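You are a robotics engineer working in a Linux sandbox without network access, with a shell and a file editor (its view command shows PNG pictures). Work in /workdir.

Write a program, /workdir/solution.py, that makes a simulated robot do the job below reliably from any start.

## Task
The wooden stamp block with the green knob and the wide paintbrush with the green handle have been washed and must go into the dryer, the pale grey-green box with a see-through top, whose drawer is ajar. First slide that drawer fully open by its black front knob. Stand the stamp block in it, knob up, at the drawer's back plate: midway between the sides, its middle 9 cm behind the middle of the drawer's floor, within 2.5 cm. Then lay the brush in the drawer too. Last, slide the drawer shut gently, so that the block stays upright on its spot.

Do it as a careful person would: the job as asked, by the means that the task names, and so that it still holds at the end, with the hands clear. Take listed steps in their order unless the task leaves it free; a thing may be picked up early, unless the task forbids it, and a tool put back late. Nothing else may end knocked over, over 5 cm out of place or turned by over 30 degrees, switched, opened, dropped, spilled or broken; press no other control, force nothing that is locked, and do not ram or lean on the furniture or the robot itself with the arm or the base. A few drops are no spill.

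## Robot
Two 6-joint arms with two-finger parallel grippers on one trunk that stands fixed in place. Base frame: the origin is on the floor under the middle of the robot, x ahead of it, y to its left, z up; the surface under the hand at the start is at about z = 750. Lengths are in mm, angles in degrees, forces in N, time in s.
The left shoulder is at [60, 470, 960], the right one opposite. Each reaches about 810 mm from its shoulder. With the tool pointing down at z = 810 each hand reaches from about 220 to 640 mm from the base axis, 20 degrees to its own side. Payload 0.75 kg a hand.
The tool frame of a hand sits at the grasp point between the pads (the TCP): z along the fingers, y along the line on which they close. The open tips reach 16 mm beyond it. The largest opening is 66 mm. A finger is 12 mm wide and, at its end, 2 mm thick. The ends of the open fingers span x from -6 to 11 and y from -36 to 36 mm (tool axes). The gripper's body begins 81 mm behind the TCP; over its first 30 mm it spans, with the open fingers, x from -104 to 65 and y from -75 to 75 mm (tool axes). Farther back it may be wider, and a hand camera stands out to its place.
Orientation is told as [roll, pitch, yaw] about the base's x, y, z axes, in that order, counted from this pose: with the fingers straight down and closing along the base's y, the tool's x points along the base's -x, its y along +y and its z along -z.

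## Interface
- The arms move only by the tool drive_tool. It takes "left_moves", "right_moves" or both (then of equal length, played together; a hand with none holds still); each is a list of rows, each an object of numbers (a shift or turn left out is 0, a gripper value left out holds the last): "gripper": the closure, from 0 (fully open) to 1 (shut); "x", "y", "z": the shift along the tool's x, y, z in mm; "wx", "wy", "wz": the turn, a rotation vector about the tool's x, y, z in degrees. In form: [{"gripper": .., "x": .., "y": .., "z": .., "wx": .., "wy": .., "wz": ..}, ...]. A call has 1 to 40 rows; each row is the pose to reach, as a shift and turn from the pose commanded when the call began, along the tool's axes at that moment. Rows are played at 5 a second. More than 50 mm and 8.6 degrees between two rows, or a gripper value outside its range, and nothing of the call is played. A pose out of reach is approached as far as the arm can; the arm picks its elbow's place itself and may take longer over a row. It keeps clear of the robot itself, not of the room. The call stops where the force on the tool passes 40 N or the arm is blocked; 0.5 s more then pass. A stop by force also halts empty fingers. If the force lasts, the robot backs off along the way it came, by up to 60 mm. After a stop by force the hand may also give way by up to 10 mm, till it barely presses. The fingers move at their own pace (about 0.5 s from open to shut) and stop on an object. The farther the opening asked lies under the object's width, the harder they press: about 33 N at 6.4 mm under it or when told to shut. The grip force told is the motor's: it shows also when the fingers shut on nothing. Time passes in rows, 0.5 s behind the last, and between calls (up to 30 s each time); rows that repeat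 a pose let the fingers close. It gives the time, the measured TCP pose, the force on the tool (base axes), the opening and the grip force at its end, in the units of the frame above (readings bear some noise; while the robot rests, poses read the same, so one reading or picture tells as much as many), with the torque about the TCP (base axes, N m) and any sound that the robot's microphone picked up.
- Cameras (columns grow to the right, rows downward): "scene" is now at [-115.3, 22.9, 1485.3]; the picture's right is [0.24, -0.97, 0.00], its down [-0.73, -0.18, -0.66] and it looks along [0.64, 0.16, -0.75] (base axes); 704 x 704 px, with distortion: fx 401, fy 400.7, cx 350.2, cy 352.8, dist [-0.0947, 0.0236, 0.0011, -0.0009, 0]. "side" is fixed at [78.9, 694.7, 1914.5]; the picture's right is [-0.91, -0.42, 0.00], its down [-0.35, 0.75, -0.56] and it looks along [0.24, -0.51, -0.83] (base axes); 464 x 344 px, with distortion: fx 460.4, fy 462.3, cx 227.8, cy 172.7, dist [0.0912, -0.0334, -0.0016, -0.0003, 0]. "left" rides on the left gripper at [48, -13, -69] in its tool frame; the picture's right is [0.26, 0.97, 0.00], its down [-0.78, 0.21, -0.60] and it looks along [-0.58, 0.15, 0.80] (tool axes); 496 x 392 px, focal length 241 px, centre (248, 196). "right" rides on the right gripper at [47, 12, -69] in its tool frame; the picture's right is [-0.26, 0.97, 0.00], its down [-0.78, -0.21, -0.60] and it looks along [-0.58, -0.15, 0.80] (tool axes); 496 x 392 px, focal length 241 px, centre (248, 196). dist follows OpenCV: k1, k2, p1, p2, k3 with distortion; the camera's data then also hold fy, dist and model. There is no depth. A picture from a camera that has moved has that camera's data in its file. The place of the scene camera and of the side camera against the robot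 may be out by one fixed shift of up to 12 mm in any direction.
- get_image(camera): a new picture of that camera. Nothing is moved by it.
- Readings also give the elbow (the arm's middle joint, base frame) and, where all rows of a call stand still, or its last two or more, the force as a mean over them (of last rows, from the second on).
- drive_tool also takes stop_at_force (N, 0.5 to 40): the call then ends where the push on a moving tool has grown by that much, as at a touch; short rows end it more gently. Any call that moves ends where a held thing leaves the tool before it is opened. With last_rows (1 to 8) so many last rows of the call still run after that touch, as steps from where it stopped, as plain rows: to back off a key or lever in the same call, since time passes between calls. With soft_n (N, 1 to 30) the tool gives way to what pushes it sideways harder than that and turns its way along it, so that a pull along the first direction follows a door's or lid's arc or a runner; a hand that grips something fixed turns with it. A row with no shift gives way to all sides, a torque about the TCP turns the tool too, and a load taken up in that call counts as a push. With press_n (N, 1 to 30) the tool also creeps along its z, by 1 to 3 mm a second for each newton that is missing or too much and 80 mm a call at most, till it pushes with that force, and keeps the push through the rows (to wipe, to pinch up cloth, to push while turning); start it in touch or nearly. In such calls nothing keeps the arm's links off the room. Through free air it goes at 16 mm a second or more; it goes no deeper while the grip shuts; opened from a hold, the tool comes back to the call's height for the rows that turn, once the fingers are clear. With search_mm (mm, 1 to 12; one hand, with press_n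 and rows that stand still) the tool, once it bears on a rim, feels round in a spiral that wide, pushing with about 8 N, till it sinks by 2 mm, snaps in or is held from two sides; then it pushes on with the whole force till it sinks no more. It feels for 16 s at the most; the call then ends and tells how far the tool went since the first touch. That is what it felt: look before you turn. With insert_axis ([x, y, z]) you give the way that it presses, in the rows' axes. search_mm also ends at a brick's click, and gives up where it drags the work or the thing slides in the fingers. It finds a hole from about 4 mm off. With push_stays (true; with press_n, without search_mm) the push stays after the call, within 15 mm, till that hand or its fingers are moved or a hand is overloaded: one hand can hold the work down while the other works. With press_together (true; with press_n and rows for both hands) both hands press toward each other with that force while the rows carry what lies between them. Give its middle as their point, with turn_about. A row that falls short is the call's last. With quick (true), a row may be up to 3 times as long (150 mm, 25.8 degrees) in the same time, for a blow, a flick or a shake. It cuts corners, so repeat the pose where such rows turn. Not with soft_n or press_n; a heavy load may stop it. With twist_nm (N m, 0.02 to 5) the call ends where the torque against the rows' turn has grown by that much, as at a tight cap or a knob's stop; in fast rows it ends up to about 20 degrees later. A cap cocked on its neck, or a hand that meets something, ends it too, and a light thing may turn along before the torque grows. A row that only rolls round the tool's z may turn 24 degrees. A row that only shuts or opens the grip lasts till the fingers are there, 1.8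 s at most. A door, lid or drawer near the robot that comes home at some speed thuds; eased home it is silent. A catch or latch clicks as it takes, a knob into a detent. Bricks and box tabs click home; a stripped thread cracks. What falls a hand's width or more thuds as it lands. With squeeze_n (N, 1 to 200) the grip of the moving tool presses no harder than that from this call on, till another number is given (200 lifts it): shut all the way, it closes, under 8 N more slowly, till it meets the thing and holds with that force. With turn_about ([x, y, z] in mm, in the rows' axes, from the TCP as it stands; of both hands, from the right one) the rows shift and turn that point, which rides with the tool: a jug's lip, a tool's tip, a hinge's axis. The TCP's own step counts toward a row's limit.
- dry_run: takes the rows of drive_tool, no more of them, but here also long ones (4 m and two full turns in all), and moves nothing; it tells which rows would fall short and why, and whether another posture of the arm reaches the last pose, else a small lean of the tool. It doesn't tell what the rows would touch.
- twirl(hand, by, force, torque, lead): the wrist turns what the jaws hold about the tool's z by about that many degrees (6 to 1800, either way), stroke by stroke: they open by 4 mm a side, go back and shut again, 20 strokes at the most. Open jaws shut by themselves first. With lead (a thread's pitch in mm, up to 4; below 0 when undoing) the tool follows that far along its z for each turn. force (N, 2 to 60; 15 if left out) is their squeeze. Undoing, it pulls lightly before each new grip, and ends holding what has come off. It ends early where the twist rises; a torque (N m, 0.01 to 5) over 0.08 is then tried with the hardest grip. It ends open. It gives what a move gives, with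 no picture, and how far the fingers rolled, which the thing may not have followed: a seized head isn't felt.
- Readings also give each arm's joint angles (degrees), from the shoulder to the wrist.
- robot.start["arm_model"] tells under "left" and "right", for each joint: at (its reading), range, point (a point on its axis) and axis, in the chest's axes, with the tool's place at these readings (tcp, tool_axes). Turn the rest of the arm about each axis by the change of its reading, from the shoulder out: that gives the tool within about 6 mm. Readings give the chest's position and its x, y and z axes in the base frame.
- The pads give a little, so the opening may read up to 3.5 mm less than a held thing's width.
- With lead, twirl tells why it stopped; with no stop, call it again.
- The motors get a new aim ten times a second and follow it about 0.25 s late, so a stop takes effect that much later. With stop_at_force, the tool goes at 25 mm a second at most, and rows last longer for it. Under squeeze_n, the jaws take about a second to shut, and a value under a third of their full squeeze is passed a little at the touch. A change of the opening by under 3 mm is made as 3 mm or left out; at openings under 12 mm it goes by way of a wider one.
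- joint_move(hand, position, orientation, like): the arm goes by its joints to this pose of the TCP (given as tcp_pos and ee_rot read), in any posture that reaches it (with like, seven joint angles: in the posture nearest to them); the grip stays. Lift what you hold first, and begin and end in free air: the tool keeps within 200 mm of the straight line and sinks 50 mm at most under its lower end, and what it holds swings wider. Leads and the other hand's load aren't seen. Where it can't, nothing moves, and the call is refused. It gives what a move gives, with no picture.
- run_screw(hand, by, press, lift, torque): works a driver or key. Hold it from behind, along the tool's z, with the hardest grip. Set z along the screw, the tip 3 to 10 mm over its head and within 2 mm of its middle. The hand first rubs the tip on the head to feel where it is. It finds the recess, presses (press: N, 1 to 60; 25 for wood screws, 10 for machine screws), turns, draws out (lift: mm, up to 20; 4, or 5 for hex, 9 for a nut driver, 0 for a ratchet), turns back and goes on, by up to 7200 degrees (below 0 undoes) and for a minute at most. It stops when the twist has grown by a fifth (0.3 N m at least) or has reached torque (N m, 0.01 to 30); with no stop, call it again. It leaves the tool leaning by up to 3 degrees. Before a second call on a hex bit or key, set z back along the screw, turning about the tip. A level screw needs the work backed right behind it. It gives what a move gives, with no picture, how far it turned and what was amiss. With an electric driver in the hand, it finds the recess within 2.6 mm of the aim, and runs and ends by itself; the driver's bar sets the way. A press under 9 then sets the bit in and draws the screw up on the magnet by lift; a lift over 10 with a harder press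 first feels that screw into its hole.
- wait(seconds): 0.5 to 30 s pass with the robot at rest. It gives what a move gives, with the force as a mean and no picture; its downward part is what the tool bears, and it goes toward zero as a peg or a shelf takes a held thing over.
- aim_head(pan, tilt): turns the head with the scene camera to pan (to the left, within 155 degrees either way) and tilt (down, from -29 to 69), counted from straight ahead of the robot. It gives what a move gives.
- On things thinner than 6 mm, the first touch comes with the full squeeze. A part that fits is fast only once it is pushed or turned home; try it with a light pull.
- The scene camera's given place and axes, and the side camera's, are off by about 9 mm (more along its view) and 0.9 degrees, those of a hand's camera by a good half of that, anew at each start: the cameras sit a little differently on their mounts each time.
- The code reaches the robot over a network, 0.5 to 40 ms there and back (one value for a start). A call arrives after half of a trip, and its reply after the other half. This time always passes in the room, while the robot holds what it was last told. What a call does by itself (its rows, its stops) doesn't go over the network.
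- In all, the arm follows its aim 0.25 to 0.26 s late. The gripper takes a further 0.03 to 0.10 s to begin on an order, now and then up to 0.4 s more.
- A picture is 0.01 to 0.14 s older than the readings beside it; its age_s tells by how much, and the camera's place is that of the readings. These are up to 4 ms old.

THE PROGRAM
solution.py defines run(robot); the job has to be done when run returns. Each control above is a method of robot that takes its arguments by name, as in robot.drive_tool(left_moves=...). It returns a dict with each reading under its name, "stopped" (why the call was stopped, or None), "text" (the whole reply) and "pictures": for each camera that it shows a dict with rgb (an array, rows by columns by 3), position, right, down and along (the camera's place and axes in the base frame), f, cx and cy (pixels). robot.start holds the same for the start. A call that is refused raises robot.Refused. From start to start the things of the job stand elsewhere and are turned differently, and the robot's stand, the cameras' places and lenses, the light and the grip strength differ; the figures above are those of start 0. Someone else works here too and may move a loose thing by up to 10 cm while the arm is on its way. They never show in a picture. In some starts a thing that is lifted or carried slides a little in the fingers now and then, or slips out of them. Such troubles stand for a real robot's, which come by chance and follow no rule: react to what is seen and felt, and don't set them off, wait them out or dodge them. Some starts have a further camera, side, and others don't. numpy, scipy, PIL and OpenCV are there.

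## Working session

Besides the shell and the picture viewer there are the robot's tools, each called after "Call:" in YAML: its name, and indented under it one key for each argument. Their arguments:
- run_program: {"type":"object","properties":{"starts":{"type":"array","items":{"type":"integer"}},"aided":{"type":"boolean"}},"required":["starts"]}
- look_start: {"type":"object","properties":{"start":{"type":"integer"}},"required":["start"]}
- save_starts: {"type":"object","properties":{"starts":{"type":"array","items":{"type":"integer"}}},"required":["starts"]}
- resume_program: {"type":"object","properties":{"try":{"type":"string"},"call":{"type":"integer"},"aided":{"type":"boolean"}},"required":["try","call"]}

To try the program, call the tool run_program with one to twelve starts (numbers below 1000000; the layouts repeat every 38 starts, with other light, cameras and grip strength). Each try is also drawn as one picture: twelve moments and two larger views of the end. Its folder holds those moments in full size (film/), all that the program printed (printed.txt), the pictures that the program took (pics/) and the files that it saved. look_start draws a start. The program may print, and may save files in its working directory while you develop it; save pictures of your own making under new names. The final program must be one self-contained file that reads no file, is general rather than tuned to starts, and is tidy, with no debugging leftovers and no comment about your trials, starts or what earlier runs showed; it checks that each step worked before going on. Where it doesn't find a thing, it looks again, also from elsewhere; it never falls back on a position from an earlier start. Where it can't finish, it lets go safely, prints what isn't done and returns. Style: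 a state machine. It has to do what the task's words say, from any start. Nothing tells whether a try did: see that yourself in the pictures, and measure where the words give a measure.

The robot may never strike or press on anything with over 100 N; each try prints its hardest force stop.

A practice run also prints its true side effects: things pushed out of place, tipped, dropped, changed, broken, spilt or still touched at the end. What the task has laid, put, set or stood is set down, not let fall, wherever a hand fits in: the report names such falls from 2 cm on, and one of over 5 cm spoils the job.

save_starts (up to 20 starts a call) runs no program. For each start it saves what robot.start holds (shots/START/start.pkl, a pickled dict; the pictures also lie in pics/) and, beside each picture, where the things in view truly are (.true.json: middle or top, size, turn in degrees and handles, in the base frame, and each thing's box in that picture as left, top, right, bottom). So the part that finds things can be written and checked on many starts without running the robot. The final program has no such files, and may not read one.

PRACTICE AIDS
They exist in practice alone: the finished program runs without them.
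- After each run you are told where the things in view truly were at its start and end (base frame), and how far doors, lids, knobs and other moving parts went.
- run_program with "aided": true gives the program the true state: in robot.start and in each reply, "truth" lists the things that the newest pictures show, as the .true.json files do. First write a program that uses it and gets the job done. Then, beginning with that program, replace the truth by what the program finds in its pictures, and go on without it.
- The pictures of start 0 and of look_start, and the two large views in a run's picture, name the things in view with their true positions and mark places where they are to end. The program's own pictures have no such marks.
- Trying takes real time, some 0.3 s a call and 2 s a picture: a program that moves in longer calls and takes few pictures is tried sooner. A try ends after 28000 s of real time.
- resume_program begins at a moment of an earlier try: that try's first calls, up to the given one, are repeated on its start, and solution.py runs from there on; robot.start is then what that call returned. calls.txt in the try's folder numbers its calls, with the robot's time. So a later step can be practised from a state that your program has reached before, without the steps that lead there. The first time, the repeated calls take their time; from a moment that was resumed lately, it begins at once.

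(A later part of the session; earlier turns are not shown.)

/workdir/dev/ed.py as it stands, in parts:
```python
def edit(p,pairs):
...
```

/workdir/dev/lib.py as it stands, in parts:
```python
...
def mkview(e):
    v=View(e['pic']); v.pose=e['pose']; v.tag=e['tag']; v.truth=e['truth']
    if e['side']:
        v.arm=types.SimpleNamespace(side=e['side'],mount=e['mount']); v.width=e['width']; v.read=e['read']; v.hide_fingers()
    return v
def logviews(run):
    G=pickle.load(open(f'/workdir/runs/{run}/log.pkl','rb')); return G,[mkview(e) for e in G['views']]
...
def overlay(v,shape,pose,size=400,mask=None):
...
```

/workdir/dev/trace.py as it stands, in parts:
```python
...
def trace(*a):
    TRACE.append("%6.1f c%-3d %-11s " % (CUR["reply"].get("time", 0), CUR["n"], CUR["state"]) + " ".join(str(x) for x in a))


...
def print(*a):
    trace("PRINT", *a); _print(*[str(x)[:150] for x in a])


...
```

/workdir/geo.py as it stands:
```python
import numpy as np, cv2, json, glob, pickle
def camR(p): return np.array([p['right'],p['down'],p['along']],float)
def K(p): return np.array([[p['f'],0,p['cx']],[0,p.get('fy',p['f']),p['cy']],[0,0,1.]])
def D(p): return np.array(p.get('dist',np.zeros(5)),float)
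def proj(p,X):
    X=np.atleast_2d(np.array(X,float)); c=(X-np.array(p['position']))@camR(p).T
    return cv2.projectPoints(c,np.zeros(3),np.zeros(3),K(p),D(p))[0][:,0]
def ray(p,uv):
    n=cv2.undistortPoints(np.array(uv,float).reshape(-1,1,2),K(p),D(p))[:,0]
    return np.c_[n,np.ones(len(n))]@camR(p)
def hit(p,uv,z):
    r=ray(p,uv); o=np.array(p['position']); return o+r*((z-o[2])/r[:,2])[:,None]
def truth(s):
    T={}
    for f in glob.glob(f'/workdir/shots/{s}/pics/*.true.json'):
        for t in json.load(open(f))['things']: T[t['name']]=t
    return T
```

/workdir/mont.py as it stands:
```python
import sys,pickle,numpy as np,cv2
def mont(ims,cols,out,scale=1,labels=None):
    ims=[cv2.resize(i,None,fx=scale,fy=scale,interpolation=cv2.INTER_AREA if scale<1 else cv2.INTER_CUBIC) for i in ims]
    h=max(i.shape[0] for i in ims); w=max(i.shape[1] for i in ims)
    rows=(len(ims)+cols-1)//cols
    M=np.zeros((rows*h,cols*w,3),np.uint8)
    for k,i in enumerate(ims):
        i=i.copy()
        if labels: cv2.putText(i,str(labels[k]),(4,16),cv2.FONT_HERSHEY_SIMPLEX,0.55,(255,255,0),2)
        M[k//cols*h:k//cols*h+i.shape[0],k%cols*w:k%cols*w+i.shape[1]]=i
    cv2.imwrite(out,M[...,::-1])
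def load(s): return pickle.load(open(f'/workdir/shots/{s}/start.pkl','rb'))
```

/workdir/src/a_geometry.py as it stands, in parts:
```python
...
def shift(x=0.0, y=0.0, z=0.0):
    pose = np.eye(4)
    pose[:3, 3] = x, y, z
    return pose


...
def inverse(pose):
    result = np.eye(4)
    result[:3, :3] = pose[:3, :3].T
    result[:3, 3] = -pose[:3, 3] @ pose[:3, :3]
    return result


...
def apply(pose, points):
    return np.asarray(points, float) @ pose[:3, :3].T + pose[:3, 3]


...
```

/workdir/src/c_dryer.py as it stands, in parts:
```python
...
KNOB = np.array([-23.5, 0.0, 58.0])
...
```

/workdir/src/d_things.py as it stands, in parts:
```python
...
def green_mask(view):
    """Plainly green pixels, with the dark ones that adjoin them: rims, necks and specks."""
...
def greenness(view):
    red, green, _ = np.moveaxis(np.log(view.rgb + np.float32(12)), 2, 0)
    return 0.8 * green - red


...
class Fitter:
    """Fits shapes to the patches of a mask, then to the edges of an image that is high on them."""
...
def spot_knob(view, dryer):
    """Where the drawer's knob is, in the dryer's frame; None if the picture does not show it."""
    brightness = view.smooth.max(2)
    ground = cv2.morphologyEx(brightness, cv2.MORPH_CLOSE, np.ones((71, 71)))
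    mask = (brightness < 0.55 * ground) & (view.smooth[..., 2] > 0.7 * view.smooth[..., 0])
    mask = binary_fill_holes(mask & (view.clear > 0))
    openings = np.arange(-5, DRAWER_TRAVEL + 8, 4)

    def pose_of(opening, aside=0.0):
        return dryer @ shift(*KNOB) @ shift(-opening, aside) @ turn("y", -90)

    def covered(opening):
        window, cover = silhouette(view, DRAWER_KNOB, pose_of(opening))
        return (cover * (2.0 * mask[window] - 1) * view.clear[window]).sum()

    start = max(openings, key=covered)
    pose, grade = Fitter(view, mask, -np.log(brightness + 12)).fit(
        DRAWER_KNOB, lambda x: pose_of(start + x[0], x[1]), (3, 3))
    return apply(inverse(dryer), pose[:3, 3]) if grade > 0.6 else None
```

Call:
run_program:
  starts: [38,40]

```text
start 38: the program ran to its end; ended at 241 s after 131 calls; force stops 0; side effects: none; picture: runs/014_start38/film.png
truly, at the start (base frame, mm): dryer drawer middle [636.0, 185.0, 782.0], slid to 50.0 (shut 0.0, open 205.0); rubber stamp middle [325.0, 196.0, 783.0], turned -90.0 degrees; dryer tray top [682.0, 185.0, 765.0], turned -90.0 degrees; wide brush middle [318.0, 3.0, 756.0], turned -2.0 degrees; gesso cup middle [520.0, -20.0, 771.0], turned -90.0 degrees; gesso pump middle [659.0, -115.0, 923.0], slid to -0.0 (shut 0.0, open 13.0); mixing cup middle [620.0, -15.0, 771.0], turned -90.0 degrees; practice canvas board middle [535.0, -245.0, 752.0], turned -86.0 degrees
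truly, at the end (base frame, mm): dryer drawer middle [686.0, 185.0, 782.0], slid to 0.2 (shut 0.0, open 205.0); rubber stamp middle [812.0, 183.0, 800.0], turned -78.0 degrees; dryer tray top [732.0, 185.0, 765.0], turned -90.0 degrees; wide brush middle [714.0, 188.0, 773.0], turned -90.0 degrees; paint rag middle [292.0, -605.0, 751.0], its own corners [[200.0, -539.0, 751.0], [230.0, -697.0, 753.0], [384.0, -672.0, 753.0], [359.0, -514.0, 751.0]], 100% lying open; wheel head middle [535.0, -430.0, 789.0], turned to -0.0 degrees (shut 0.0, open 360.0); half-done ring painting middle [490.0, -635.0, 752.0], turned -96.0 degrees; banding wheel middle [535.0, -430.0, 765.0], turned -90.0 degrees
truly, parts that move: dryer drawer slides from 0 (shut) to 205 (open) mm: 50 at the start, 0.2 to 205 on the way, 0.2 at the end; gesso pump slides from 0 (shut) to 13 (open) mm: -0 at the start, -0 to -0 on the way, -0 at the end; wheel head turns from 0 (shut) to 360 (open) degrees: -0 at the start, -0 to -0 on the way, -0 at the end; mixer power button slides from 0 (shut) to 2 (open) mm: -0 at the start, -0 to -0 on the way, -0 at the end; mixer cup slides from 0 (shut) to 4 (open) mm: -0 at the start, -0 to -0 on the way, -0 at the end; mixer counterweight turns from 0 (shut) to 360 (open) degrees: 0 at the start, 0 to 0 on the way, 0 at the end; dryer dial turns from 0 (shut) to 180 (open) degrees: 0 at the start, 0 to 0 on the way, 0 at the end; dryer fan turns from 0 (shut) to 360 (open) degrees: 0 at the start, 0 to 0 on the way, 0 at the end
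Done: the stamp stands on its spot and the brush lies in the shut drawer.

start 40: the program ran to its end; ended at 310 s after 171 calls; force stops 0; side effects: none; picture: runs/014_start40/film.png
truly, at the start (base frame, mm): dryer drawer middle [686.0, 135.0, 782.0], slid to 50.0 (shut 0.0, open 205.0); rubber stamp middle [391.0, 161.0, 783.0], turned -90.0 degrees; dryer tray top [732.0, 135.0, 765.0], turned -90.0 degrees; wide brush middle [281.0, -172.0, 756.0], turned 98.0 degrees; gesso cup middle [570.0, -70.0, 771.0], turned -90.0 degrees
truly, at the end (base frame, mm): dryer drawer middle [736.0, 135.0, 782.0], slid to 0.2 (shut 0.0, open 205.0); rubber stamp middle [864.0, 134.0, 800.0], turned -101.0 degrees; dryer tray top [782.0, 135.0, 765.0], turned -90.0 degrees; wide brush middle [766.0, 135.0, 773.0], turned 90.0 degrees; paint rag middle [342.0, -655.0, 751.0], its own corners [[250.0, -589.0, 751.0], [280.0, -747.0, 753.0], [434.0, -722.0, 753.0], [409.0, -564.0, 751.0]], 100% lying open; wheel head middle [585.0, -480.0, 789.0], turned to -0.0 degrees (shut 0.0, open 360.0)
truly, parts that move: dryer drawer slides from 0 (shut) to 205 (open) mm: 50 at the start, 0.2 to 205 on the way, 0.2 at the end; wheel head turns from 0 (shut) to 360 (open) degrees: -0 at the start, -0 to -0 on the way, -0 at the end; gesso pump slides from 0 (shut) to 13 (open) mm: -0 at the start, -0 to -0 on the way, -0 at the end; mixer power button slides from 0 (shut) to 2 (open) mm: -0 at the start, -0 to -0 on the way, -0 at the end; dryer dial turns from 0 (shut) to 180 (open) degrees: 0 at the start, 0 to 0 on the way, 0 at the end; dryer fan turns from 0 (shut) to 360 (open) degrees: 0 at the start, -0.1 to 0 on the way, -0.1 at the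 end; mixer cup slides from 0 (shut) to 4 (open) mm: -0 at the start, -0 to -0 on the way, -0 at the end; mixer counterweight turns from 0 (shut) to 360 (open) degrees: 0 at the start, 0 to 0 on the way, 0 at the end
Done: the stamp stands on its spot and the brush lies in the shut drawer.
```

```bash
cd /workdir && cp solution.py dev/fallback_014.py && for s in 25 26 28 29; do echo == $s; grep -n -B8 -A3 "DROPPING" runs/013_start$s/trace.txt | cut -c1-170 | head -30; done; cat dev/tr.sh dev/m.py dev/plan.py
```

```text
== 25
82-  91.1 c47  PICK_UP       l 8  [282.7 120.1 800.4] F [ 13.2 -17.6  -5.9] w 44.5 0.1 
83-  91.1 c47  PICK_UP        line err [ 1.8 -0.7  0.4] [-0.   0.4  0. ]
84-  92.6 c48  PICK_UP       l 4 g1.00 [282.3 119.9 800.6] F [ 11.9 -15.9  -0.5] w 22.1 26.0 
85-  94.8 c49  PICK_UP       l 8  [282.7 119.  869.4] F [-1.4  1.9 -8.7] w 21.8 26.4 
86-  94.8 c49  PICK_UP        line err [-0.3 -0.6 -0.7] [0.1 0.1 0. ]
87-  94.8 c50  PICK_UP     look 14 left
88-  94.8 c50  SET_DOWN    ENTER
89- 103.7 c51  SET_DOWN      l 39  [490.2 107.  995.8] F [-14.4  12.3  -5. ] w 21.8 26.3 
90: 103.7 c51  SET_DOWN    PRINT DROPPING stamp [-133.2  -29.   249. ]
91- 105.2 c52  SET_DOWN      l 4 g0.24 [492.  106.9 996.5] F [-10.5   9.7  -1.9] w 49.8 0.1 {'heard': 'thud, thud'}
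92- 106.7 c53  SET_DOWN      l 4 g1.00 [492.7 106.  996.7] F [-6.8  3.8  0.8] w 0.0 20.2 
93- 106.7 c53  SET_DOWN    PRINT Could not set a thing down: test drop
== 26
56-  90.0 c37  PICK_UP     felt True
57-  90.7 c38  PICK_UP       l 1  [309.1  78.9 764.1] F [ 0.2 -2.7 11.9] w 18.4 3.9 
58-  92.4 c39  PICK_UP       l 4 g1.00 [309.1  79.  764.1] F [-0.1  0.2 10. ] w 10.7 33.4 
59-  94.5 c40  PICK_UP       l 8  [310.   79.1 834. ] F [ 0.2  0.1 -9.1] w 10.7 32.7 
60-  94.5 c40  PICK_UP        line err [-0.4 -0.7  0.8] [-0.  -0.2  0.2]
61-  94.5 c41  PICK_UP     look 10 left
62-  94.5 c41  SET_DOWN    ENTER
63-  95.4 c42  SET_DOWN      l 1  [310.9  77.9 839.7] F [ 3.2 -8.1 -7.7] w 10.7 32.4 
64:  95.4 c42  SET_DOWN    PRINT DROPPING brush [-313.1 -101.4   91.6]
65-  96.9 c43  SET_DOWN      l 4 g0.24 [311.2  77.4 841.6] F [ 3.7 -6.1 -6. ] w 49.6 0.1 
66-  98.5 c44  SET_DOWN      l 4 g1.00 [311.7  77.4 842.2] F [  8.7 -13.8  -4.6] w 0.0 26.1 
67-  98.5 c44  SET_DOWN    PRINT Could not set a thing down: test drop
--
196- 202.1 c116 PICK_UP       l 2  [324.4 206.9 803.2] F [ 2.9 -0.4  1.3] w 45.0 0.2 
197- 202.1 c116 PICK_UP        line err [-0.9  1.3 -1.1] [-0.2  0.2  0.6]
198- 203.7 c117 PICK_UP       l 4 g1.00 [323.6 208.5 803.4] F [-0.6  3.2  3.5] w 21.8 32.7 
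199- 205.8 c118 PICK_UP       l 8  [327.3 207.2 879.4] F [ 2.4 -1.5 -8.9] w 21.8 32.8 
200- 205.8 c118 PICK_UP        line err [-0.3 -1.7  4.2] [-0.   0.3  0. ]
201- 205.8 c119 PICK_UP     look 26 left
202- 205.8 c119 SET_DOWN    ENTER
203- 210.5 c120 SET_DOWN      l 20  [556.2 162.8 966.2] F [-14.1  10.2  -3. ] w 21.8 33.1 
204: 210.5 c120 SET_DOWN    PRINT DROPPING stamp [-66.3 -13.7 213.1]
205- 212.0 c121 SET_DOWN      l 4 g0.24 [556.8 162.7 966. ] F [-4.4  3.6  2.6] w 49.6 0.0 
206- 213.5 c122 SET_DOWN      l 4 g1.00 [557.  162.8 965.9] F [-5.8  4.   1.6] w 0.0 25.9 
207- 213.5 c122 SET_DOWN    PRINT Could not set a thing down: test drop
== 28
82- 100.2 c48  PICK_UP       l 4 g1.00 [290.1 200.9 805.4] F [-4.7  9.1  5.1] w 21.8 33.1 
83- 102.3 c49  PICK_UP       l 8  [290.3 202.  875.7] F [  1.7   0.5 -11.4] w 21.8 32.9 
84- 102.3 c49  PICK_UP        line err [ 0.  -1.4 -0.3] [0.2 0.3 0. ]
85- 102.3 c50  PICK_UP     look 14 left
86- 102.3 c50  SET_DOWN    ENTER
87- 104.1 c51  SET_DOWN      l 4  [289.7 201.6 910.6] F [  0.8  -0.1 -10.3] w 21.8 32.8 
88- 104.1 c51  SET_DOWN       line err [-1.  -0.7 -0.9] [0.2 0.1 0.3]
89- 104.8 c52  SET_DOWN      l 1  [291.4 200.2 916.1] F [ -0.3  -1.4 -10.3] w 21.8 32.7 
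90: 104.8 c52  SET_DOWN    PRINT DROPPING stamp [-286.4   18.1  164.1]
91- 106.3 c53  SET_DOWN      l 4 g0.24 [292.5 199.9 917.7] F [ 1.8 -6.9 -5.1] w 49.8 0.1 {'heard': 'thud'}
92- 107.8 c54  SET_DOWN      l 4 g1.00 [292.3 199.9 917.7] F [-0.4 -4.1 -8. ] w 0.0 26.0 
93- 107.8 c54  SET_DOWN    PRINT Could not set a thing down: test drop
== 29
82-  91.1 c47  PICK_UP        line err [ 0.5  0.7 -2.2] [ 0.2  0.1 -0.1]
83-  92.6 c48  PICK_UP       l 4 g1.00 [278.5 110.8 796.8] F [ 3.2 -2.8  6.3] w 21.1 33.1 
84-  94.8 c49  PICK_UP       l 8  [279.8 110.1 864.7] F [-0.2  1.1 -9.4] w 21.1 33.0 
85-  94.8 c49  PICK_UP        line err [-0.  0. -3.] [ 0.4 -0.1  0.2]
86-  94.8 c50  PICK_UP     look 14 left
87-  94.8 c50  SET_DOWN    ENTER
88- 103.8 c51  SET_DOWN      l 40  [479.6 108.6 992.2] F [-15.4  13.8  -4.3] w 21.1 33.4 
89- 104.8 c52  SET_DOWN      l 2  [491.9 110.3 991.5] F [-16.3  14.1  -4.5] w 21.1 32.7 
90: 104.8 c52  SET_DOWN    PRINT DROPPING stamp [-129.8  -22.5  241.3]
91- 106.3 c53  SET_DOWN      l 4 g0.24 [493.4 110.2 993.6] F [-15.3  14.5  -5.4] w 50.0 0.2 {'heard': 'thud, thud, thud'}
92- 107.8 c54  SET_DOWN      l 4 g1.00 [493.9 110.3 993.8] F [-13.   12.1  -3.6] w 0.0 19.4 
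93- 107.8 c54  SET_DOWN    PRINT Could not set a thing down: test drop
#!/bin/bash
# tr.sh RUN [from call] [to call]: short trace; with a range, the full one
if [ -z "$2" ]; then grep -E "PRINT|opening|spot|direct|aside|calibrated|heard|Trace|Error|held" /workdir/runs/$1/trace.txt | cut -c1-170
else awk -v a=$2 -v b=$3 '{n=substr($2,2)+0; if(n>=a&&n<=b)print}' /workdir/runs/$1/trace.txt | cut -c1-${4:-260}; fi
"""m.py RUN [indices]: montage of logged views"""
from lib import *
G,V=logviews(sys.argv[1]); idx=[int(a) for a in sys.argv[2:]] or range(len(V))
ims=[cv2.resize(V[i].rgb,(496,392)) if V[i].arm is None else V[i].rgb[::-1,::-1].copy() for i in idx]
n=len(ims); mont(ims,5 if n>12 else 4 if n>6 else 3,'/workdir/v/a.png',0.6 if n>12 else 0.75 if n>6 else 1,[V[i].tag for i in idx])
from lib import *
import time
def bench(s):
    st=load(s);T=truth(s);D=true_dryer(T); R=FakeRobot(st); b=Bench(R)
    b.survey.origin=D; b.survey.sightings=[1]; b.main=b.arms['left']; b.opening=50.
    c=T['rubber stamp']; b.poses[STAMP]=shift(*c['centre'][:2],750)@turn('z',c['yaw']+90)@STAMP.rests[0]
    c=T['wide brush']; b.poses[BRUSH]=shift(*c['centre'][:2],750)@turn('z',c['yaw'])@shift(16)@BRUSH.rests[0]
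    b.park=lambda *a:None; v=View(st['pictures']['scene']); b.look=lambda a=None:v
    return b
def desc(b,m):
    h=inverse(b.dryer)@m.goal@m.grasp; g=inverse(b.dryer)@m.goal
    return f"{m.arm.side[0]}->{g[:2,3].round()} tilt {np.degrees(np.arccos(-h[2,2])):.0f}/{np.degrees(np.arcsin(h[2,1])):.0f} hd {heading(-h[:3,0]):.0f}"
def kd(h): return f"lean {np.degrees(np.arcsin(h[0,2])):.0f} roll {np.degrees(np.arcsin(h[2,1])):.0f}"
if __name__=='__main__':
  for s in map(int,sys.argv[1:]) if len(sys.argv)>1 else range(38):
    b=bench(s); P=Planner(b); t=time.time(); o=f'{s:2}'
    try:
        for sh in (BRUSH,STAMP):
            if b.in_drawers_way(sh,b.poses[sh],8):
                c,m=P.aside(sh); o+=f' ASIDE {sh.name} {c:.1f} {desc(b,m)};'; b.poses[sh]=m.goal
        o+=' open '+kd(P.knob_hold(205)); b.opening=205.
        for sh in (STAMP,BRUSH):
            for k in range(3):
                c=P.direct(sh)[0]; m=P.stowing(sh); o+=f' | {sh.name} {c:.1f} {desc(b,m)}'; b.poses[sh]=m.goal
                if b.in_place(sh,b.poses[sh]): break
        o+=' | shut '+kd(P.knob_hold(0))
    except Setback as e: o+=' !!! '+str(e)
    print(o,'%.0fs'%(time.time()-t),flush=True)
```

View /workdir/runs/013_start25/film.png

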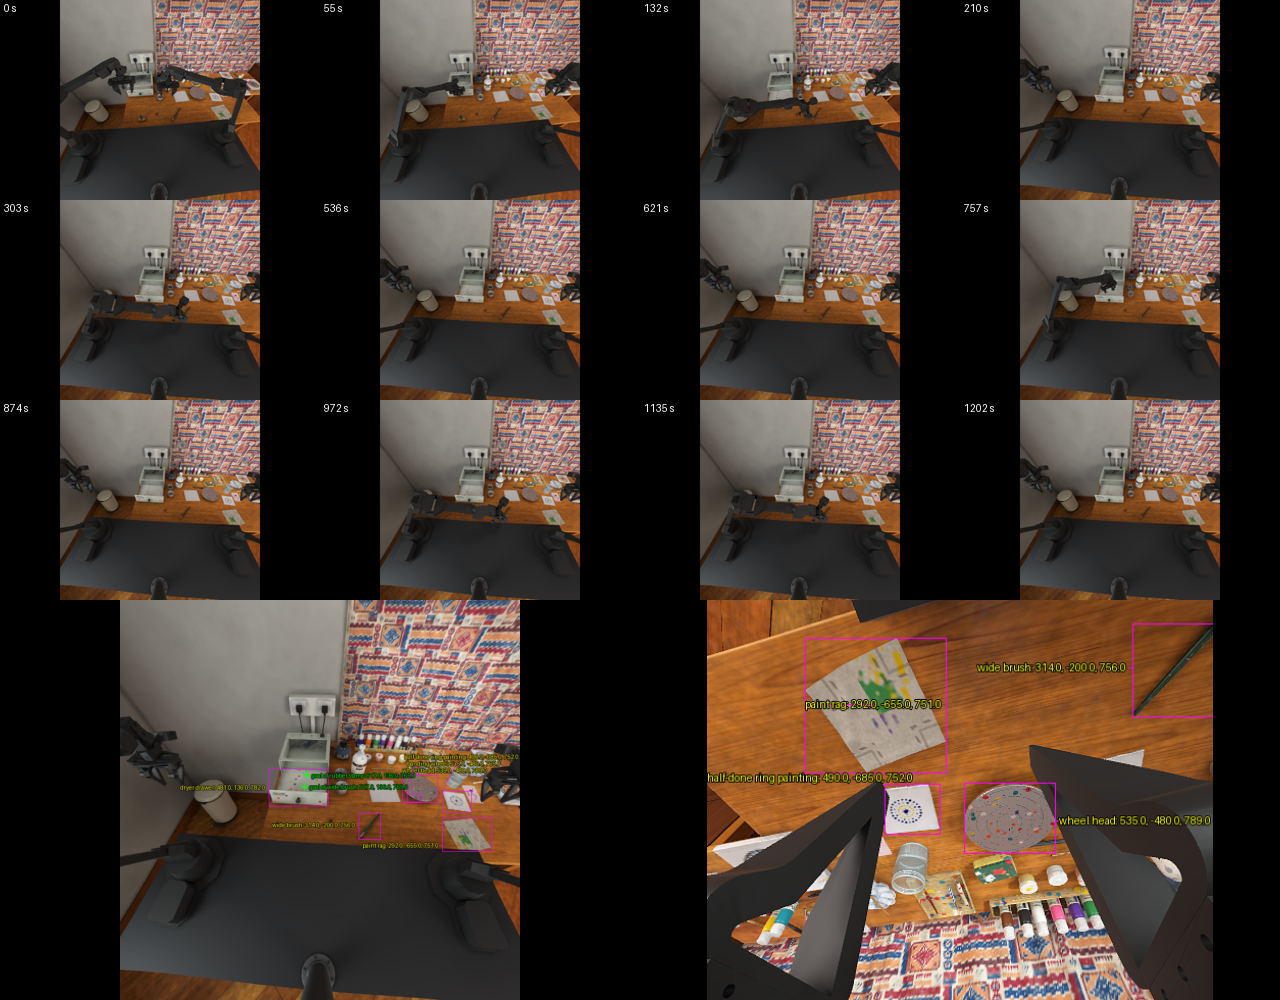

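```bash
cd /workdir && grep -n "PLATE_\|KNOB =\|WINDOW_\|HOUSING_" src/c_dryer.py | head -8; dev/tr.sh 013_start28 | sed -n 12,50p | cut -c1-150; echo; dev/tr.sh 013_start26 | grep -A8 "DROPPING stamp" | cut -c1-150
```

```text
107:KNOB = np.array([-23.5, 0.0, 58.0])
109:PLATE_FRONT, PLATE_BACK, PLATE_HALF, PLATE_LOW, PLATE_TOP = -6.8, -1.0, 134.2, 9.6, 102.0
110:HOUSING_DEPTH, HOUSING_HALF, HOUSING_TOP = 270.0, 135.0, 104.0
111:WINDOW_FRONT, WINDOW_BACK, WINDOW_HALF = 21.0, 199.3, 114.1
112:PLATE_POINTS = 88
117:    front, back, top = PLATE_FRONT - opening, PLATE_BACK - opening, HOUSING_TOP
118:    end = PLATE_HALF - 6
119:    lines = [((front, -end, PLATE_LOW), (front, end, PLATE_LOW), UP, 30),
 104.8 c52  SET_DOWN    PRINT DROPPING stamp [-286.4   18.1  164.1]
 106.3 c53  SET_DOWN      l 4 g0.24 [292.5 199.9 917.7] F [ 1.8 -6.9 -5.1] w 49.8 0.1 {'heard': 'thud'}
 107.8 c54  SET_DOWN    PRINT Could not set a thing down: test drop
 116.2 c62  STAND_STAMP PRINT Could not stand the stamp at the back plate: the drawer's knob is not to be seen
 150.1 c74  CLEAR_WAY   calibrated [-0.6 -0.4 -0.1  2.8 -0.4  1.8] opening 204.2 [573.4 183.  749.7] -0.2
 156.8 c76  CLEAR_WAY   spot brush [-265.7 -354.2    5.8] up0.02 hx85 hz85 [ 306.5 -170.4  755.5]
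 162.0 c78  CLEAR_WAY   spot stamp False False
 164.6 c80  CLEAR_WAY   spot stamp False False
 174.5 c84  CLEAR_WAY   spot stamp [-217.6   23.    12.7] up-0.04 hx-170 hz10 [355.9 206.7 762.4]
 200.7 c86  CLEAR_WAY   aside inf 24s None
 200.7 c86  CLEAR_WAY   PRINT Could not clear the drawer's way: no hand can take the stamp where it lies
 209.6 c88  CLEAR_WAY   spot brush [-265.7 -352.5    5.8] up0.02 hx85 hz85 [ 306.6 -168.6  755.5]
 214.1 c90  CLEAR_WAY   spot stamp [-212.4   25.1   12.7] up-0.04 hx-169 hz11 [361.1 208.8 762.4]
 236.2 c92  CLEAR_WAY   aside inf 20s None
 236.2 c92  CLEAR_WAY   PRINT Could not clear the drawer's way: no hand can take the stamp where it lies
 245.8 c94  CLEAR_WAY   spot brush [-265.9 -353.2    5.8] up0.02 hx85 hz85 [ 306.3 -169.4  755.5]
 250.8 c96  CLEAR_WAY   spot stamp [-217.8   23.4   12.5] up-0.04 hx-169 hz11 [355.7 207.1 762.2]
 280.6 c98  CLEAR_WAY   aside inf 28s None
 280.6 c98  CLEAR_WAY   PRINT Could not clear the drawer's way: no hand can take the stamp where it lies
 289.9 c100 CLEAR_WAY   spot brush [-265.9 -353.6    5.8] up0.02 hx85 hz85 [ 306.3 -169.8  755.5]
 294.4 c102 CLEAR_WAY   spot stamp [-210.8   25.3   12.5] up-0.04 hx-168 hz12 [362.7 209.  762.2]
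 323.4 c104 CLEAR_WAY   aside inf 28s None
 323.4 c104 CLEAR_WAY   PRINT Could not clear the drawer's way: no hand can take the stamp where it lies
 332.9 c106 CLEAR_WAY   spot brush [-265.  -353.7    5.8] up0.02 hx85 hz85 [ 307.3 -169.9  755.5]
 338.0 c108 CLEAR_WAY   spot stamp [-218.1   24.4   12.5] up-0.04 hx-169 hz11 [355.3 208.1 762.2]
 366.3 c110 CLEAR_WAY   aside inf 27s None
 366.3 c110 CLEAR_WAY   PRINT Could not clear the drawer's way: no hand can take the stamp where it lies
 375.5 c112 CLEAR_WAY   spot brush [-266.4 -352.9    5.8] up0.02 hx85 hz85 [ 305.8 -169.   755.5]
 380.0 c114 CLEAR_WAY   spot stamp [-211.3   24.8   12.5] up-0.04 hx-169 hz11 [362.1 208.4 762.2]
 405.5 c116 CLEAR_WAY   aside inf 23s None
 405.5 c116 CLEAR_WAY   PRINT Could not clear the drawer's way: no hand can take the stamp where it lies
 414.4 c118 CLEAR_WAY   spot brush [-264.8 -353.8    5.8] up0.02 hx85 hz85 [ 307.4 -169.9  755.5]
 419.6 c120 CLEAR_WAY   spot stamp [-212.5   24.5   12.5] up-0.04 hx-169 hz11 [361.  208.2 762.2]
 448.7 c122 CLEAR_WAY   aside inf 27s None
 448.7 c122 CLEAR_WAY   PRINT Could not clear the drawer's way: no hand can take the stamp where it lies
 457.9 c124 CLEAR_WAY   spot brush [-265.1 -353.6    5.8] up0.02 hx85 hz85 [ 307.1 -169.8  755.5]
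 462.9 c126 CLEAR_WAY   spot stamp [-217.6   23.9   12.5] up-0.04 hx-170 hz10 [355.8 207.6 762.2]
 489.8 c128 CLEAR_WAY   aside inf 25s None
 489.8 c128 CLEAR_WAY   PRINT Could not clear the drawer's way: no hand can take the stamp where it lies

 210.5 c120 SET_DOWN    PRINT DROPPING stamp [-66.3 -13.7 213.1]
 213.5 c122 SET_DOWN    PRINT Could not set a thing down: test drop
 219.0 c126 STAND_STAMP opening 206.7
 221.6 c128 STAND_STAMP spot stamp False False
 224.7 c130 STAND_STAMP spot stamp False False
 234.4 c134 STAND_STAMP spot stamp False False
 237.1 c136 STAND_STAMP spot stamp False False
 241.2 c138 STAND_STAMP spot stamp False False
 245.1 c140 STAND_STAMP spot stamp False False
```

```bash
cd /workdir/dev && grep -n "look" ../runs/013_start28/trace.txt | sed -n 14,32p | cut -c1-60; python3 m.py 013_start28 15 16 17 26 27 28
```

```text
76:  94.6 c45  PICK_UP     look 13 left
85: 102.3 c50  PICK_UP     look 14 left
99: 111.8 c58  STAND_STAMP look 15 left
102: 113.8 c60  STAND_STAMP look 16 left
105: 116.2 c62  STAND_STAMP look 17 left
111: 122.1 c64  FIND_DRYER  look 18 scene
116: 130.3 c66  CLEAR_WAY   look 19 left
118: 137.8 c68  CLEAR_WAY   look 20 left
120: 142.6 c70  CLEAR_WAY   look 21 left
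122: 146.6 c72  CLEAR_WAY   look 22 left
124: 150.1 c74  CLEAR_WAY   look 23 left
127: 156.8 c76  CLEAR_WAY   look 24 left
131: 162.0 c78  CLEAR_WAY   look 25 left
135: 164.6 c80  CLEAR_WAY   look 26 left
139: 169.4 c82  CLEAR_WAY   look 27 scene
142: 174.5 c84  CLEAR_WAY   look 28 left
146: 200.7 c86  CLEAR_WAY   look 29 scene
152: 209.6 c88  CLEAR_WAY   look 30 left
156: 214.1 c90  CLEAR_WAY   look 31 left
```

View /workdir/v/a.png

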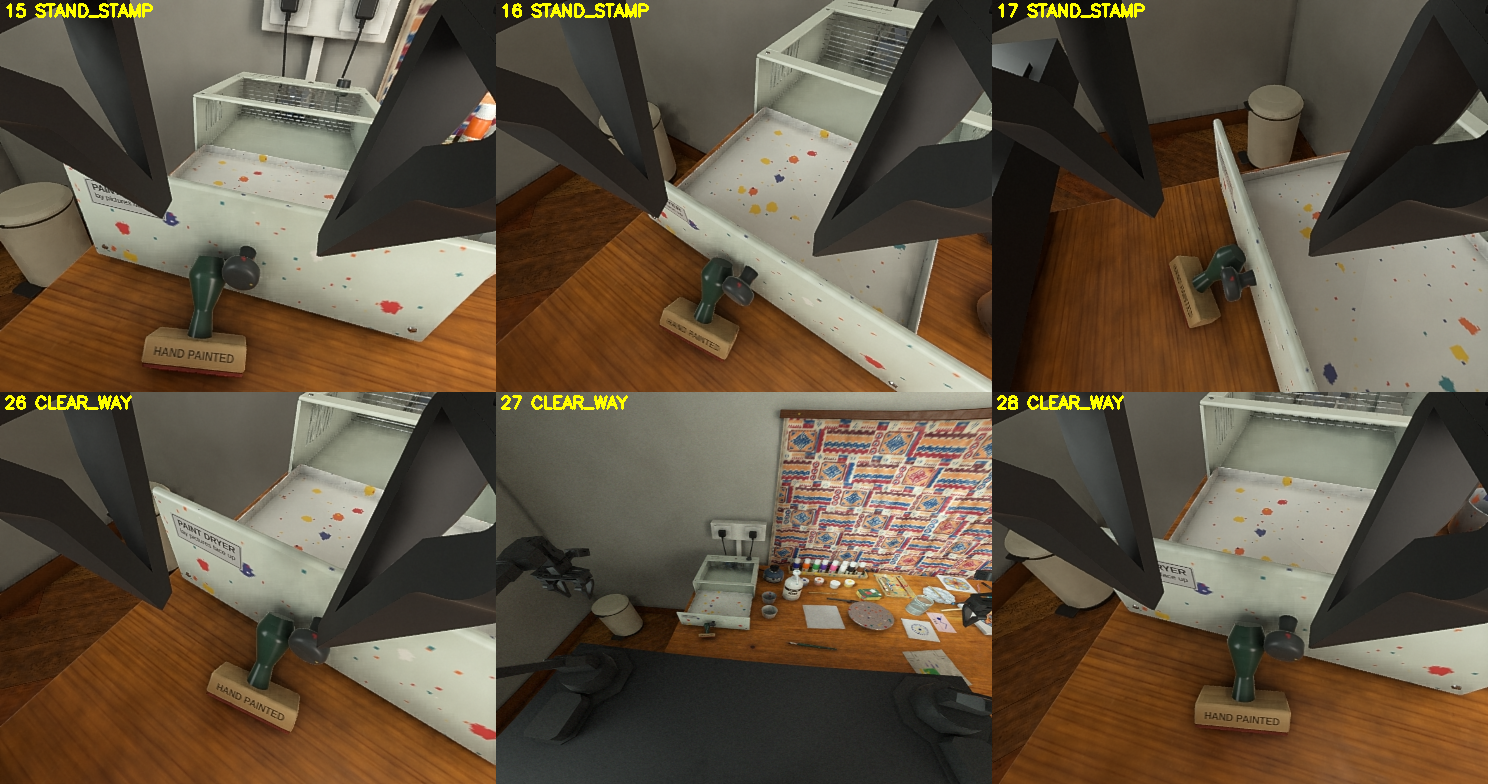

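```bash
cd /workdir/dev && cat lib.py | head -60; cat ed.py
```

```text
import glob,sys,types,pickle,os
import numpy as np, cv2
sys.path.insert(0,'/workdir')
np.set_printoptions(precision=2,suppress=True,linewidth=200)
S=types.ModuleType('S'); sys.modules['S']=S
for p in sorted(glob.glob('/workdir/src/*.py')):
    exec(compile(open(p).read(),p,'exec'),S.__dict__)
globals().update({k:v for k,v in S.__dict__.items() if not k.startswith('__')})
from mont import mont,load
from geo import truth
class FakeRobot:
    class Refused(Exception): pass
    def __init__(s,start): s.start=start
def true_dryer(T):
    d=T['dryer drawer'];a=-np.array(d['axis'],float);a/=np.linalg.norm(a)
    o=np.array(d['handles'][0])+a*(27+d['now'])-[0,0,58]
    return shift(*o)@turn('z',heading(a))
def mkview(e):
    v=View(e['pic']); v.pose=e['pose']; v.tag=e['tag']; v.truth=e['truth']
    if e['side']:
        v.arm=types.SimpleNamespace(side=e['side'],mount=e['mount']); v.width=e['width']; v.read=e['read']; v.hide_fingers()
    return v
def logviews(run):
    G=pickle.load(open(f'/workdir/runs/{run}/log.pkl','rb')); return G,[mkview(e) for e in G['views']]
def plane(v,o,ax,ay,xr,yr,k=6):
    X,Y=np.meshgrid(np.arange(*xr,1/k),np.arange(*yr,1/k)); P=np.array(o)+X[...,None]*ax+Y[...,None]*np.array(ay)
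    q=v.project(P).astype(np.float32); im=cv2.remap(v.rgb,q[...,0],q[...,1],cv2.INTER_CUBIC)
    im=np.clip(im*1.5,0,255).astype(np.uint8)
    for x in range(int(np.ceil(xr[0]/10)*10),xr[1],10): im[::4,int((x-xr[0])*k)]=(255,255,0) if x==0 else (255,255,255)
    for y in range(int(np.ceil(yr[0]/10)*10),yr[1],10): im[int((y-yr[0])*k),::4]=(255,255,0) if y==0 else (255,255,255)
    return im[::-1].copy()
def overlay(v,shape,pose,size=400,mask=None):
    q=v.project(apply(pose,shape.ring_points)); c=(q.reshape(-1,2).min(0)+q.reshape(-1,2).max(0))/2; h=max(np.ptp(q.reshape(-1,2),axis=0).max()*.65,22)+8
    k=size/2/h; A=np.array([[k,0,size/2-k*c[0]],[0,k,size/2-k*c[1]]])
    im=np.clip(cv2.warpAffine(v.rgb,A,(size,size),flags=cv2.INTER_CUBIC)*1.4,0,255).astype(np.uint8)
    m=cv2.warpAffine((green_mask(v) if mask is None else mask).astype(np.uint8),A,(size,size),flags=cv2.INTER_NEAREST)
    cv2.drawContours(im,cv2.findContours(m,cv2.RETR_LIST,cv2.CHAIN_APPROX_NONE)[0],-1,(0,255,0),1)
    s=np.zeros((size,size),np.uint8)
    for pr in zip(q,q[1:]): cv2.fillConvexPoly(s,cv2.convexHull((np.vstack(pr)*k+A[:,2]).round().astype(np.int32)),1)
    cv2.drawContours(im,cv2.findContours(s,cv2.RETR_LIST,cv2.CHAIN_APPROX_NONE)[0],-1,(255,0,255),1)
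    if shape is STAMP:
        b=v.project(apply(pose,box_points(*STAMP.boxes[0],np.inf)))*k+A[:,2]
        cv2.polylines(im,[cv2.convexHull(b.round().astype(np.int32))],True,(0,255,255),1)
    return im
def scatter(pts,title,w=380,h=260,yr=None):
    """pts: (x,y,colour)"""
    im=np.full((h,w,3),255,np.uint8)
    if not pts: return im
    X=np.array([p[0] for p in pts]);Y=np.array([p[1] for p in pts]); x0,x1=X.min()-1e-6,X.max()+1e-6; y0,y1=yr or (Y.min()-.05,Y.max()+.05)
    fx=lambda x:int(35+(x-x0)/(x1-x0)*(w-45)); fy=lambda y:int(h-18-(y-y0)/(y1-y0)*(h-36))
    st=10**np.floor(np.log10((y1-y0)/2)); st*=5 if (y1-y0)/st>14 else 2 if (y1-y0)/st>8 else 1
    for y in np.arange(np.ceil(y0/st)*st,y1,st): cv2.line(im,(35,fy(y)),(w,fy(y)),(220,220,220),1); cv2.putText(im,'%.1f'%y,(0,fy(y)+4),0,.38,(0,0,0),1)
    for x in np.linspace(x0,x1,5): cv2.putText(im,'%.0f'%x,(fx(x)-12,h-4),0,.38,(0,0,0),1)
    for x,y,c in pts: cv2.circle(im,(fx(x),fy(y)),2,c,-1)
    cv2.putText(im,title,(40,12),0,.42,(0,0,0),1); return im
def edit(p,pairs):
    p='/workdir/src/'+p; s=open(p).read()
    for a,b in pairs:
        if isinstance(a,tuple):
            i=s.index(a[0]); j=s.index(a[1],i) if a[1] else len(s); s=s[:i]+b+s[j:]
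        else:
            assert s.count(a)==1,(p,a,s.count(a)); s=s.replace(a,b)
    open(p,'w').write(s)
```

```bash
cd /workdir/dev && cat > knobtest.py <<'E'
from lib import *
import re
tot=0;bad=[];errs=[]
for run in sys.argv[1:]:
    run=os.path.basename(run.rstrip('/'))
    L=open(f'/workdir/runs/{run}/trace.txt').read().split('\n'); G=pickle.load(open(f'/workdir/runs/{run}/log.pkl','rb'))
    for a,b in zip(L,L[1:]):
        if '   knob' in b and ' look ' in a:
            i=int(a.split(' look ')[1].split()[0]); e=G['views'][i]; v=mkview(e); v.pose=e['pose0']
            k=spot_knob(v,e['dryer']); tot+=1
            T={t['name']:t for t in e['truth']} if isinstance(e['truth'],list) else {}
            if k is None: bad.append((run,i,b.split('knob')[1]))
            elif 'dryer drawer' in T: errs.append(KNOB[0]-k[0]-T['dryer drawer']['now'])
print(tot,'bad',bad[:12],len(bad)); errs=np.array(errs); print(len(errs),errs.mean(),errs.std(),np.abs(errs).max())
E
python3 knobtest.py ../runs/013_start28 ../runs/012_start1[5-9] ../runs/012_start2*
python3 - <<'E'
from ed import edit
edit('d_things.py',[("""    mask = (brightness < 0.55 * ground) & (view.smooth[..., 2] > 0.7 * view.smooth[..., 0])
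    mask = binary_fill_holes(mask & (view.clear > 0))
""","""    mask = (brightness < 0.55 * ground) & (view.smooth[..., 2] > 0.7 * view.smooth[..., 0])
    mask = binary_fill_holes(mask & (view.clear > 0) & (greenness(view) < GREEN_OVER_BLACK))
""")]) if 0 else None
E
python3 - <<'E'
from lib import *
G,V=logviews('013_start28'); ims=[]
for i in (15,16,17):
    v=V[i]; v.pose=G['views'][i]['pose0']; br=v.smooth.max(2); gr=cv2.morphologyEx(br, cv2.MORPH_CLOSE, np.ones((71, 71)))
    m=(br<0.55*gr)&(v.smooth[...,2]>0.7*v.smooth[...,0])&(v.clear>0); g=green_mask(v)>0
    c=v.smooth+6; pl=(c[...,1]>1.08*c[...,0])&(c[...,1]>0.57*(c[...,0]+c[...,2]))
    im=v.rgb.copy(); im[...,0][m]=255; im[...,1][g]=160; im[...,2][pl]=255; ims.append(im[::-1,::-1].copy())
mont(ims,3,'/workdir/v/a.png',1)
E
```

```text
96 bad [('013_start28', 15, ' None'), ('013_start28', 16, ' None'), ('013_start28', 17, ' None')] 3
93 1.4188247485827454 0.9610595663317225 3.385791778564453
```

View /workdir/v/a.png

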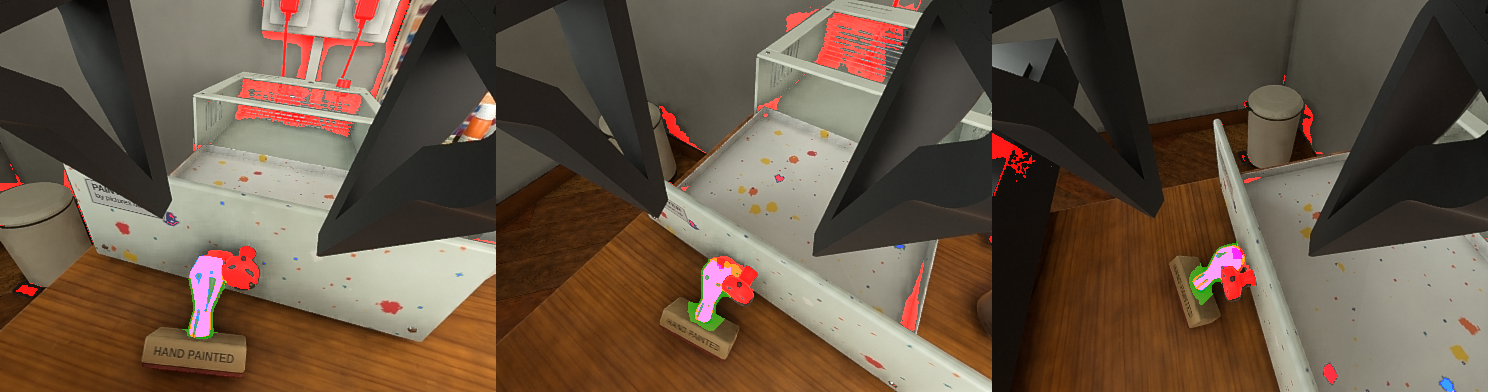

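```bash
cd /workdir/dev && python3 - <<'E'
from lib import *
G,V=logviews('013_start28'); ims=[]
f0=Fitter.fit
def fit(s,shape,pose_of,steps):
    r=f0(s,shape,pose_of,steps); print(apply(inverse(D),r[0][:3,3]),r[1]); ims.append(overlay(s.view,shape,r[0],300,s.mask)[::-1,::-1].copy()); return r
Fitter.fit=fit
for i in (15,16,17):
    v=V[i]; v.pose=G['views'][i]['pose0']; D=G['views'][i]['dryer']; spot_knob(v,D)
mont(ims,3,'/workdir/v/a.png',1)
E
```

```text
[-228.9     2.38   58.  ] 0.5462659480926879
[-227.79    1.71   58.  ] 0.4883324811010856
[-226.41    1.5    58.  ] 0.5302165435522871
```

View /workdir/v/a.png

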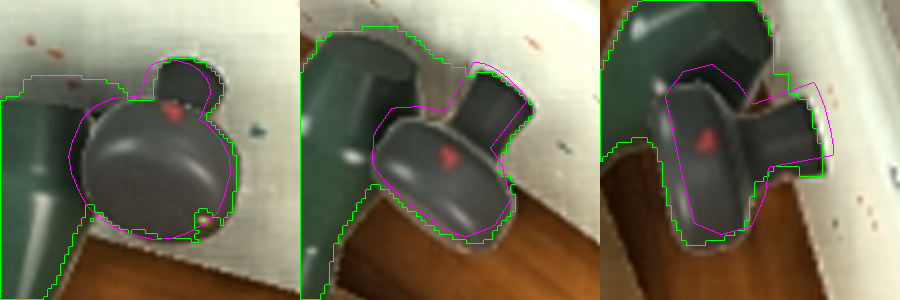

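```bash
cd /workdir/dev && python3 - <<'E'
from lib import *
f0=Fitter.fit; R=[]
def fit(s,shape,pose_of,steps):
    r=f0(s,shape,pose_of,steps); R.append((r[1],apply(inverse(D),r[0][:3,3])[1])); return r
Fitter.fit=fit
true=[];false=[]
for run in sorted(glob.glob('/workdir/runs/012_*')):
    L=open(run+'/trace.txt').read().split('\n'); G=pickle.load(open(run+'/log.pkl','rb'))
    for a,b in zip(L,L[1:]):
        if '   knob' in b and ' look ' in a:
            e=G['views'][int(a.split(' look ')[1].split()[0])]; v=mkview(e); v.pose=e['pose0']
            D=e['dryer']; spot_knob(v,D); true.append(R[-1][0])
            for s in (-70,60):
                D=e['dryer']@shift(0,s); spot_knob(v,D)
                if abs(R[-1][1])<12: false.append(R[-1][0])
print(np.sort(true)[:10],np.sort(false)[-15:],len(false))
E
```

```text
[0.88 0.9  0.92 0.92 0.93 0.93 0.93 0.94 0.94 0.94] [0.   0.   0.   0.   0.   0.   0.   0.   0.   0.   0.   0.   0.46 0.47 0.53] 130
```

```bash
cd /workdir/dev && python3 - <<'E'
from ed import edit
edit('d_things.py',[("""    mask = binary_fill_holes(mask & (view.clear > 0))
""","""    mask = binary_fill_holes(mask & (view.clear > green_mask(view)))
"""),("if grade > 0.6 else None","if grade > 0.42 else None")])
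E
python3 - <<'E'
from lib import *
f0=Fitter.fit; R=[]
def fit(s,shape,pose_of,steps):
    r=f0(s,shape,pose_of,steps); R.append((r[1],*apply(inverse(D),r[0][:3,3])[1::-1])); return r
Fitter.fit=fit
true=[];false=[]
for run in sorted(glob.glob('/workdir/runs/012_*')+glob.glob('/workdir/runs/011_*'))+['/workdir/runs/013_start28']:
    L=open(run+'/trace.txt').read().split('\n'); G=pickle.load(open(run+'/log.pkl','rb')); n=0
    for a,b in zip(L,L[1:]):
        if '   knob' in b and ' look ' in a and n<12:
            n+=1
            e=G['views'][int(a.split(' look ')[1].split()[0])]; v=mkview(e); v.pose=e['pose0']
            D=e['dryer']; spot_knob(v,D); true.append(R[-1][0])
            if '013' in run: print(np.array(R[-1]))
            for s in (-70,60):
                D=e['dryer']@shift(0,s); spot_knob(v,D)
                if abs(R[-1][1])<12: false.append(R[-1][0])
print(np.sort(true)[:10],np.sort(false)[-15:],len(false))
E
```

```text
[  0.96  -0.18 -73.79]
[   0.96    0.87 -230.57]
[   0.96    0.39 -229.39]
[   0.54    2.2  -228.88]
[   0.56   -1.49 -227.73]
[   0.53    1.18 -226.42]
[0.53 0.54 0.56 0.88 0.9  0.92 0.92 0.92 0.92 0.92] [0.   0.   0.   0.   0.   0.   0.   0.   0.   0.   0.   0.   0.46 0.47 0.53] 208
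```

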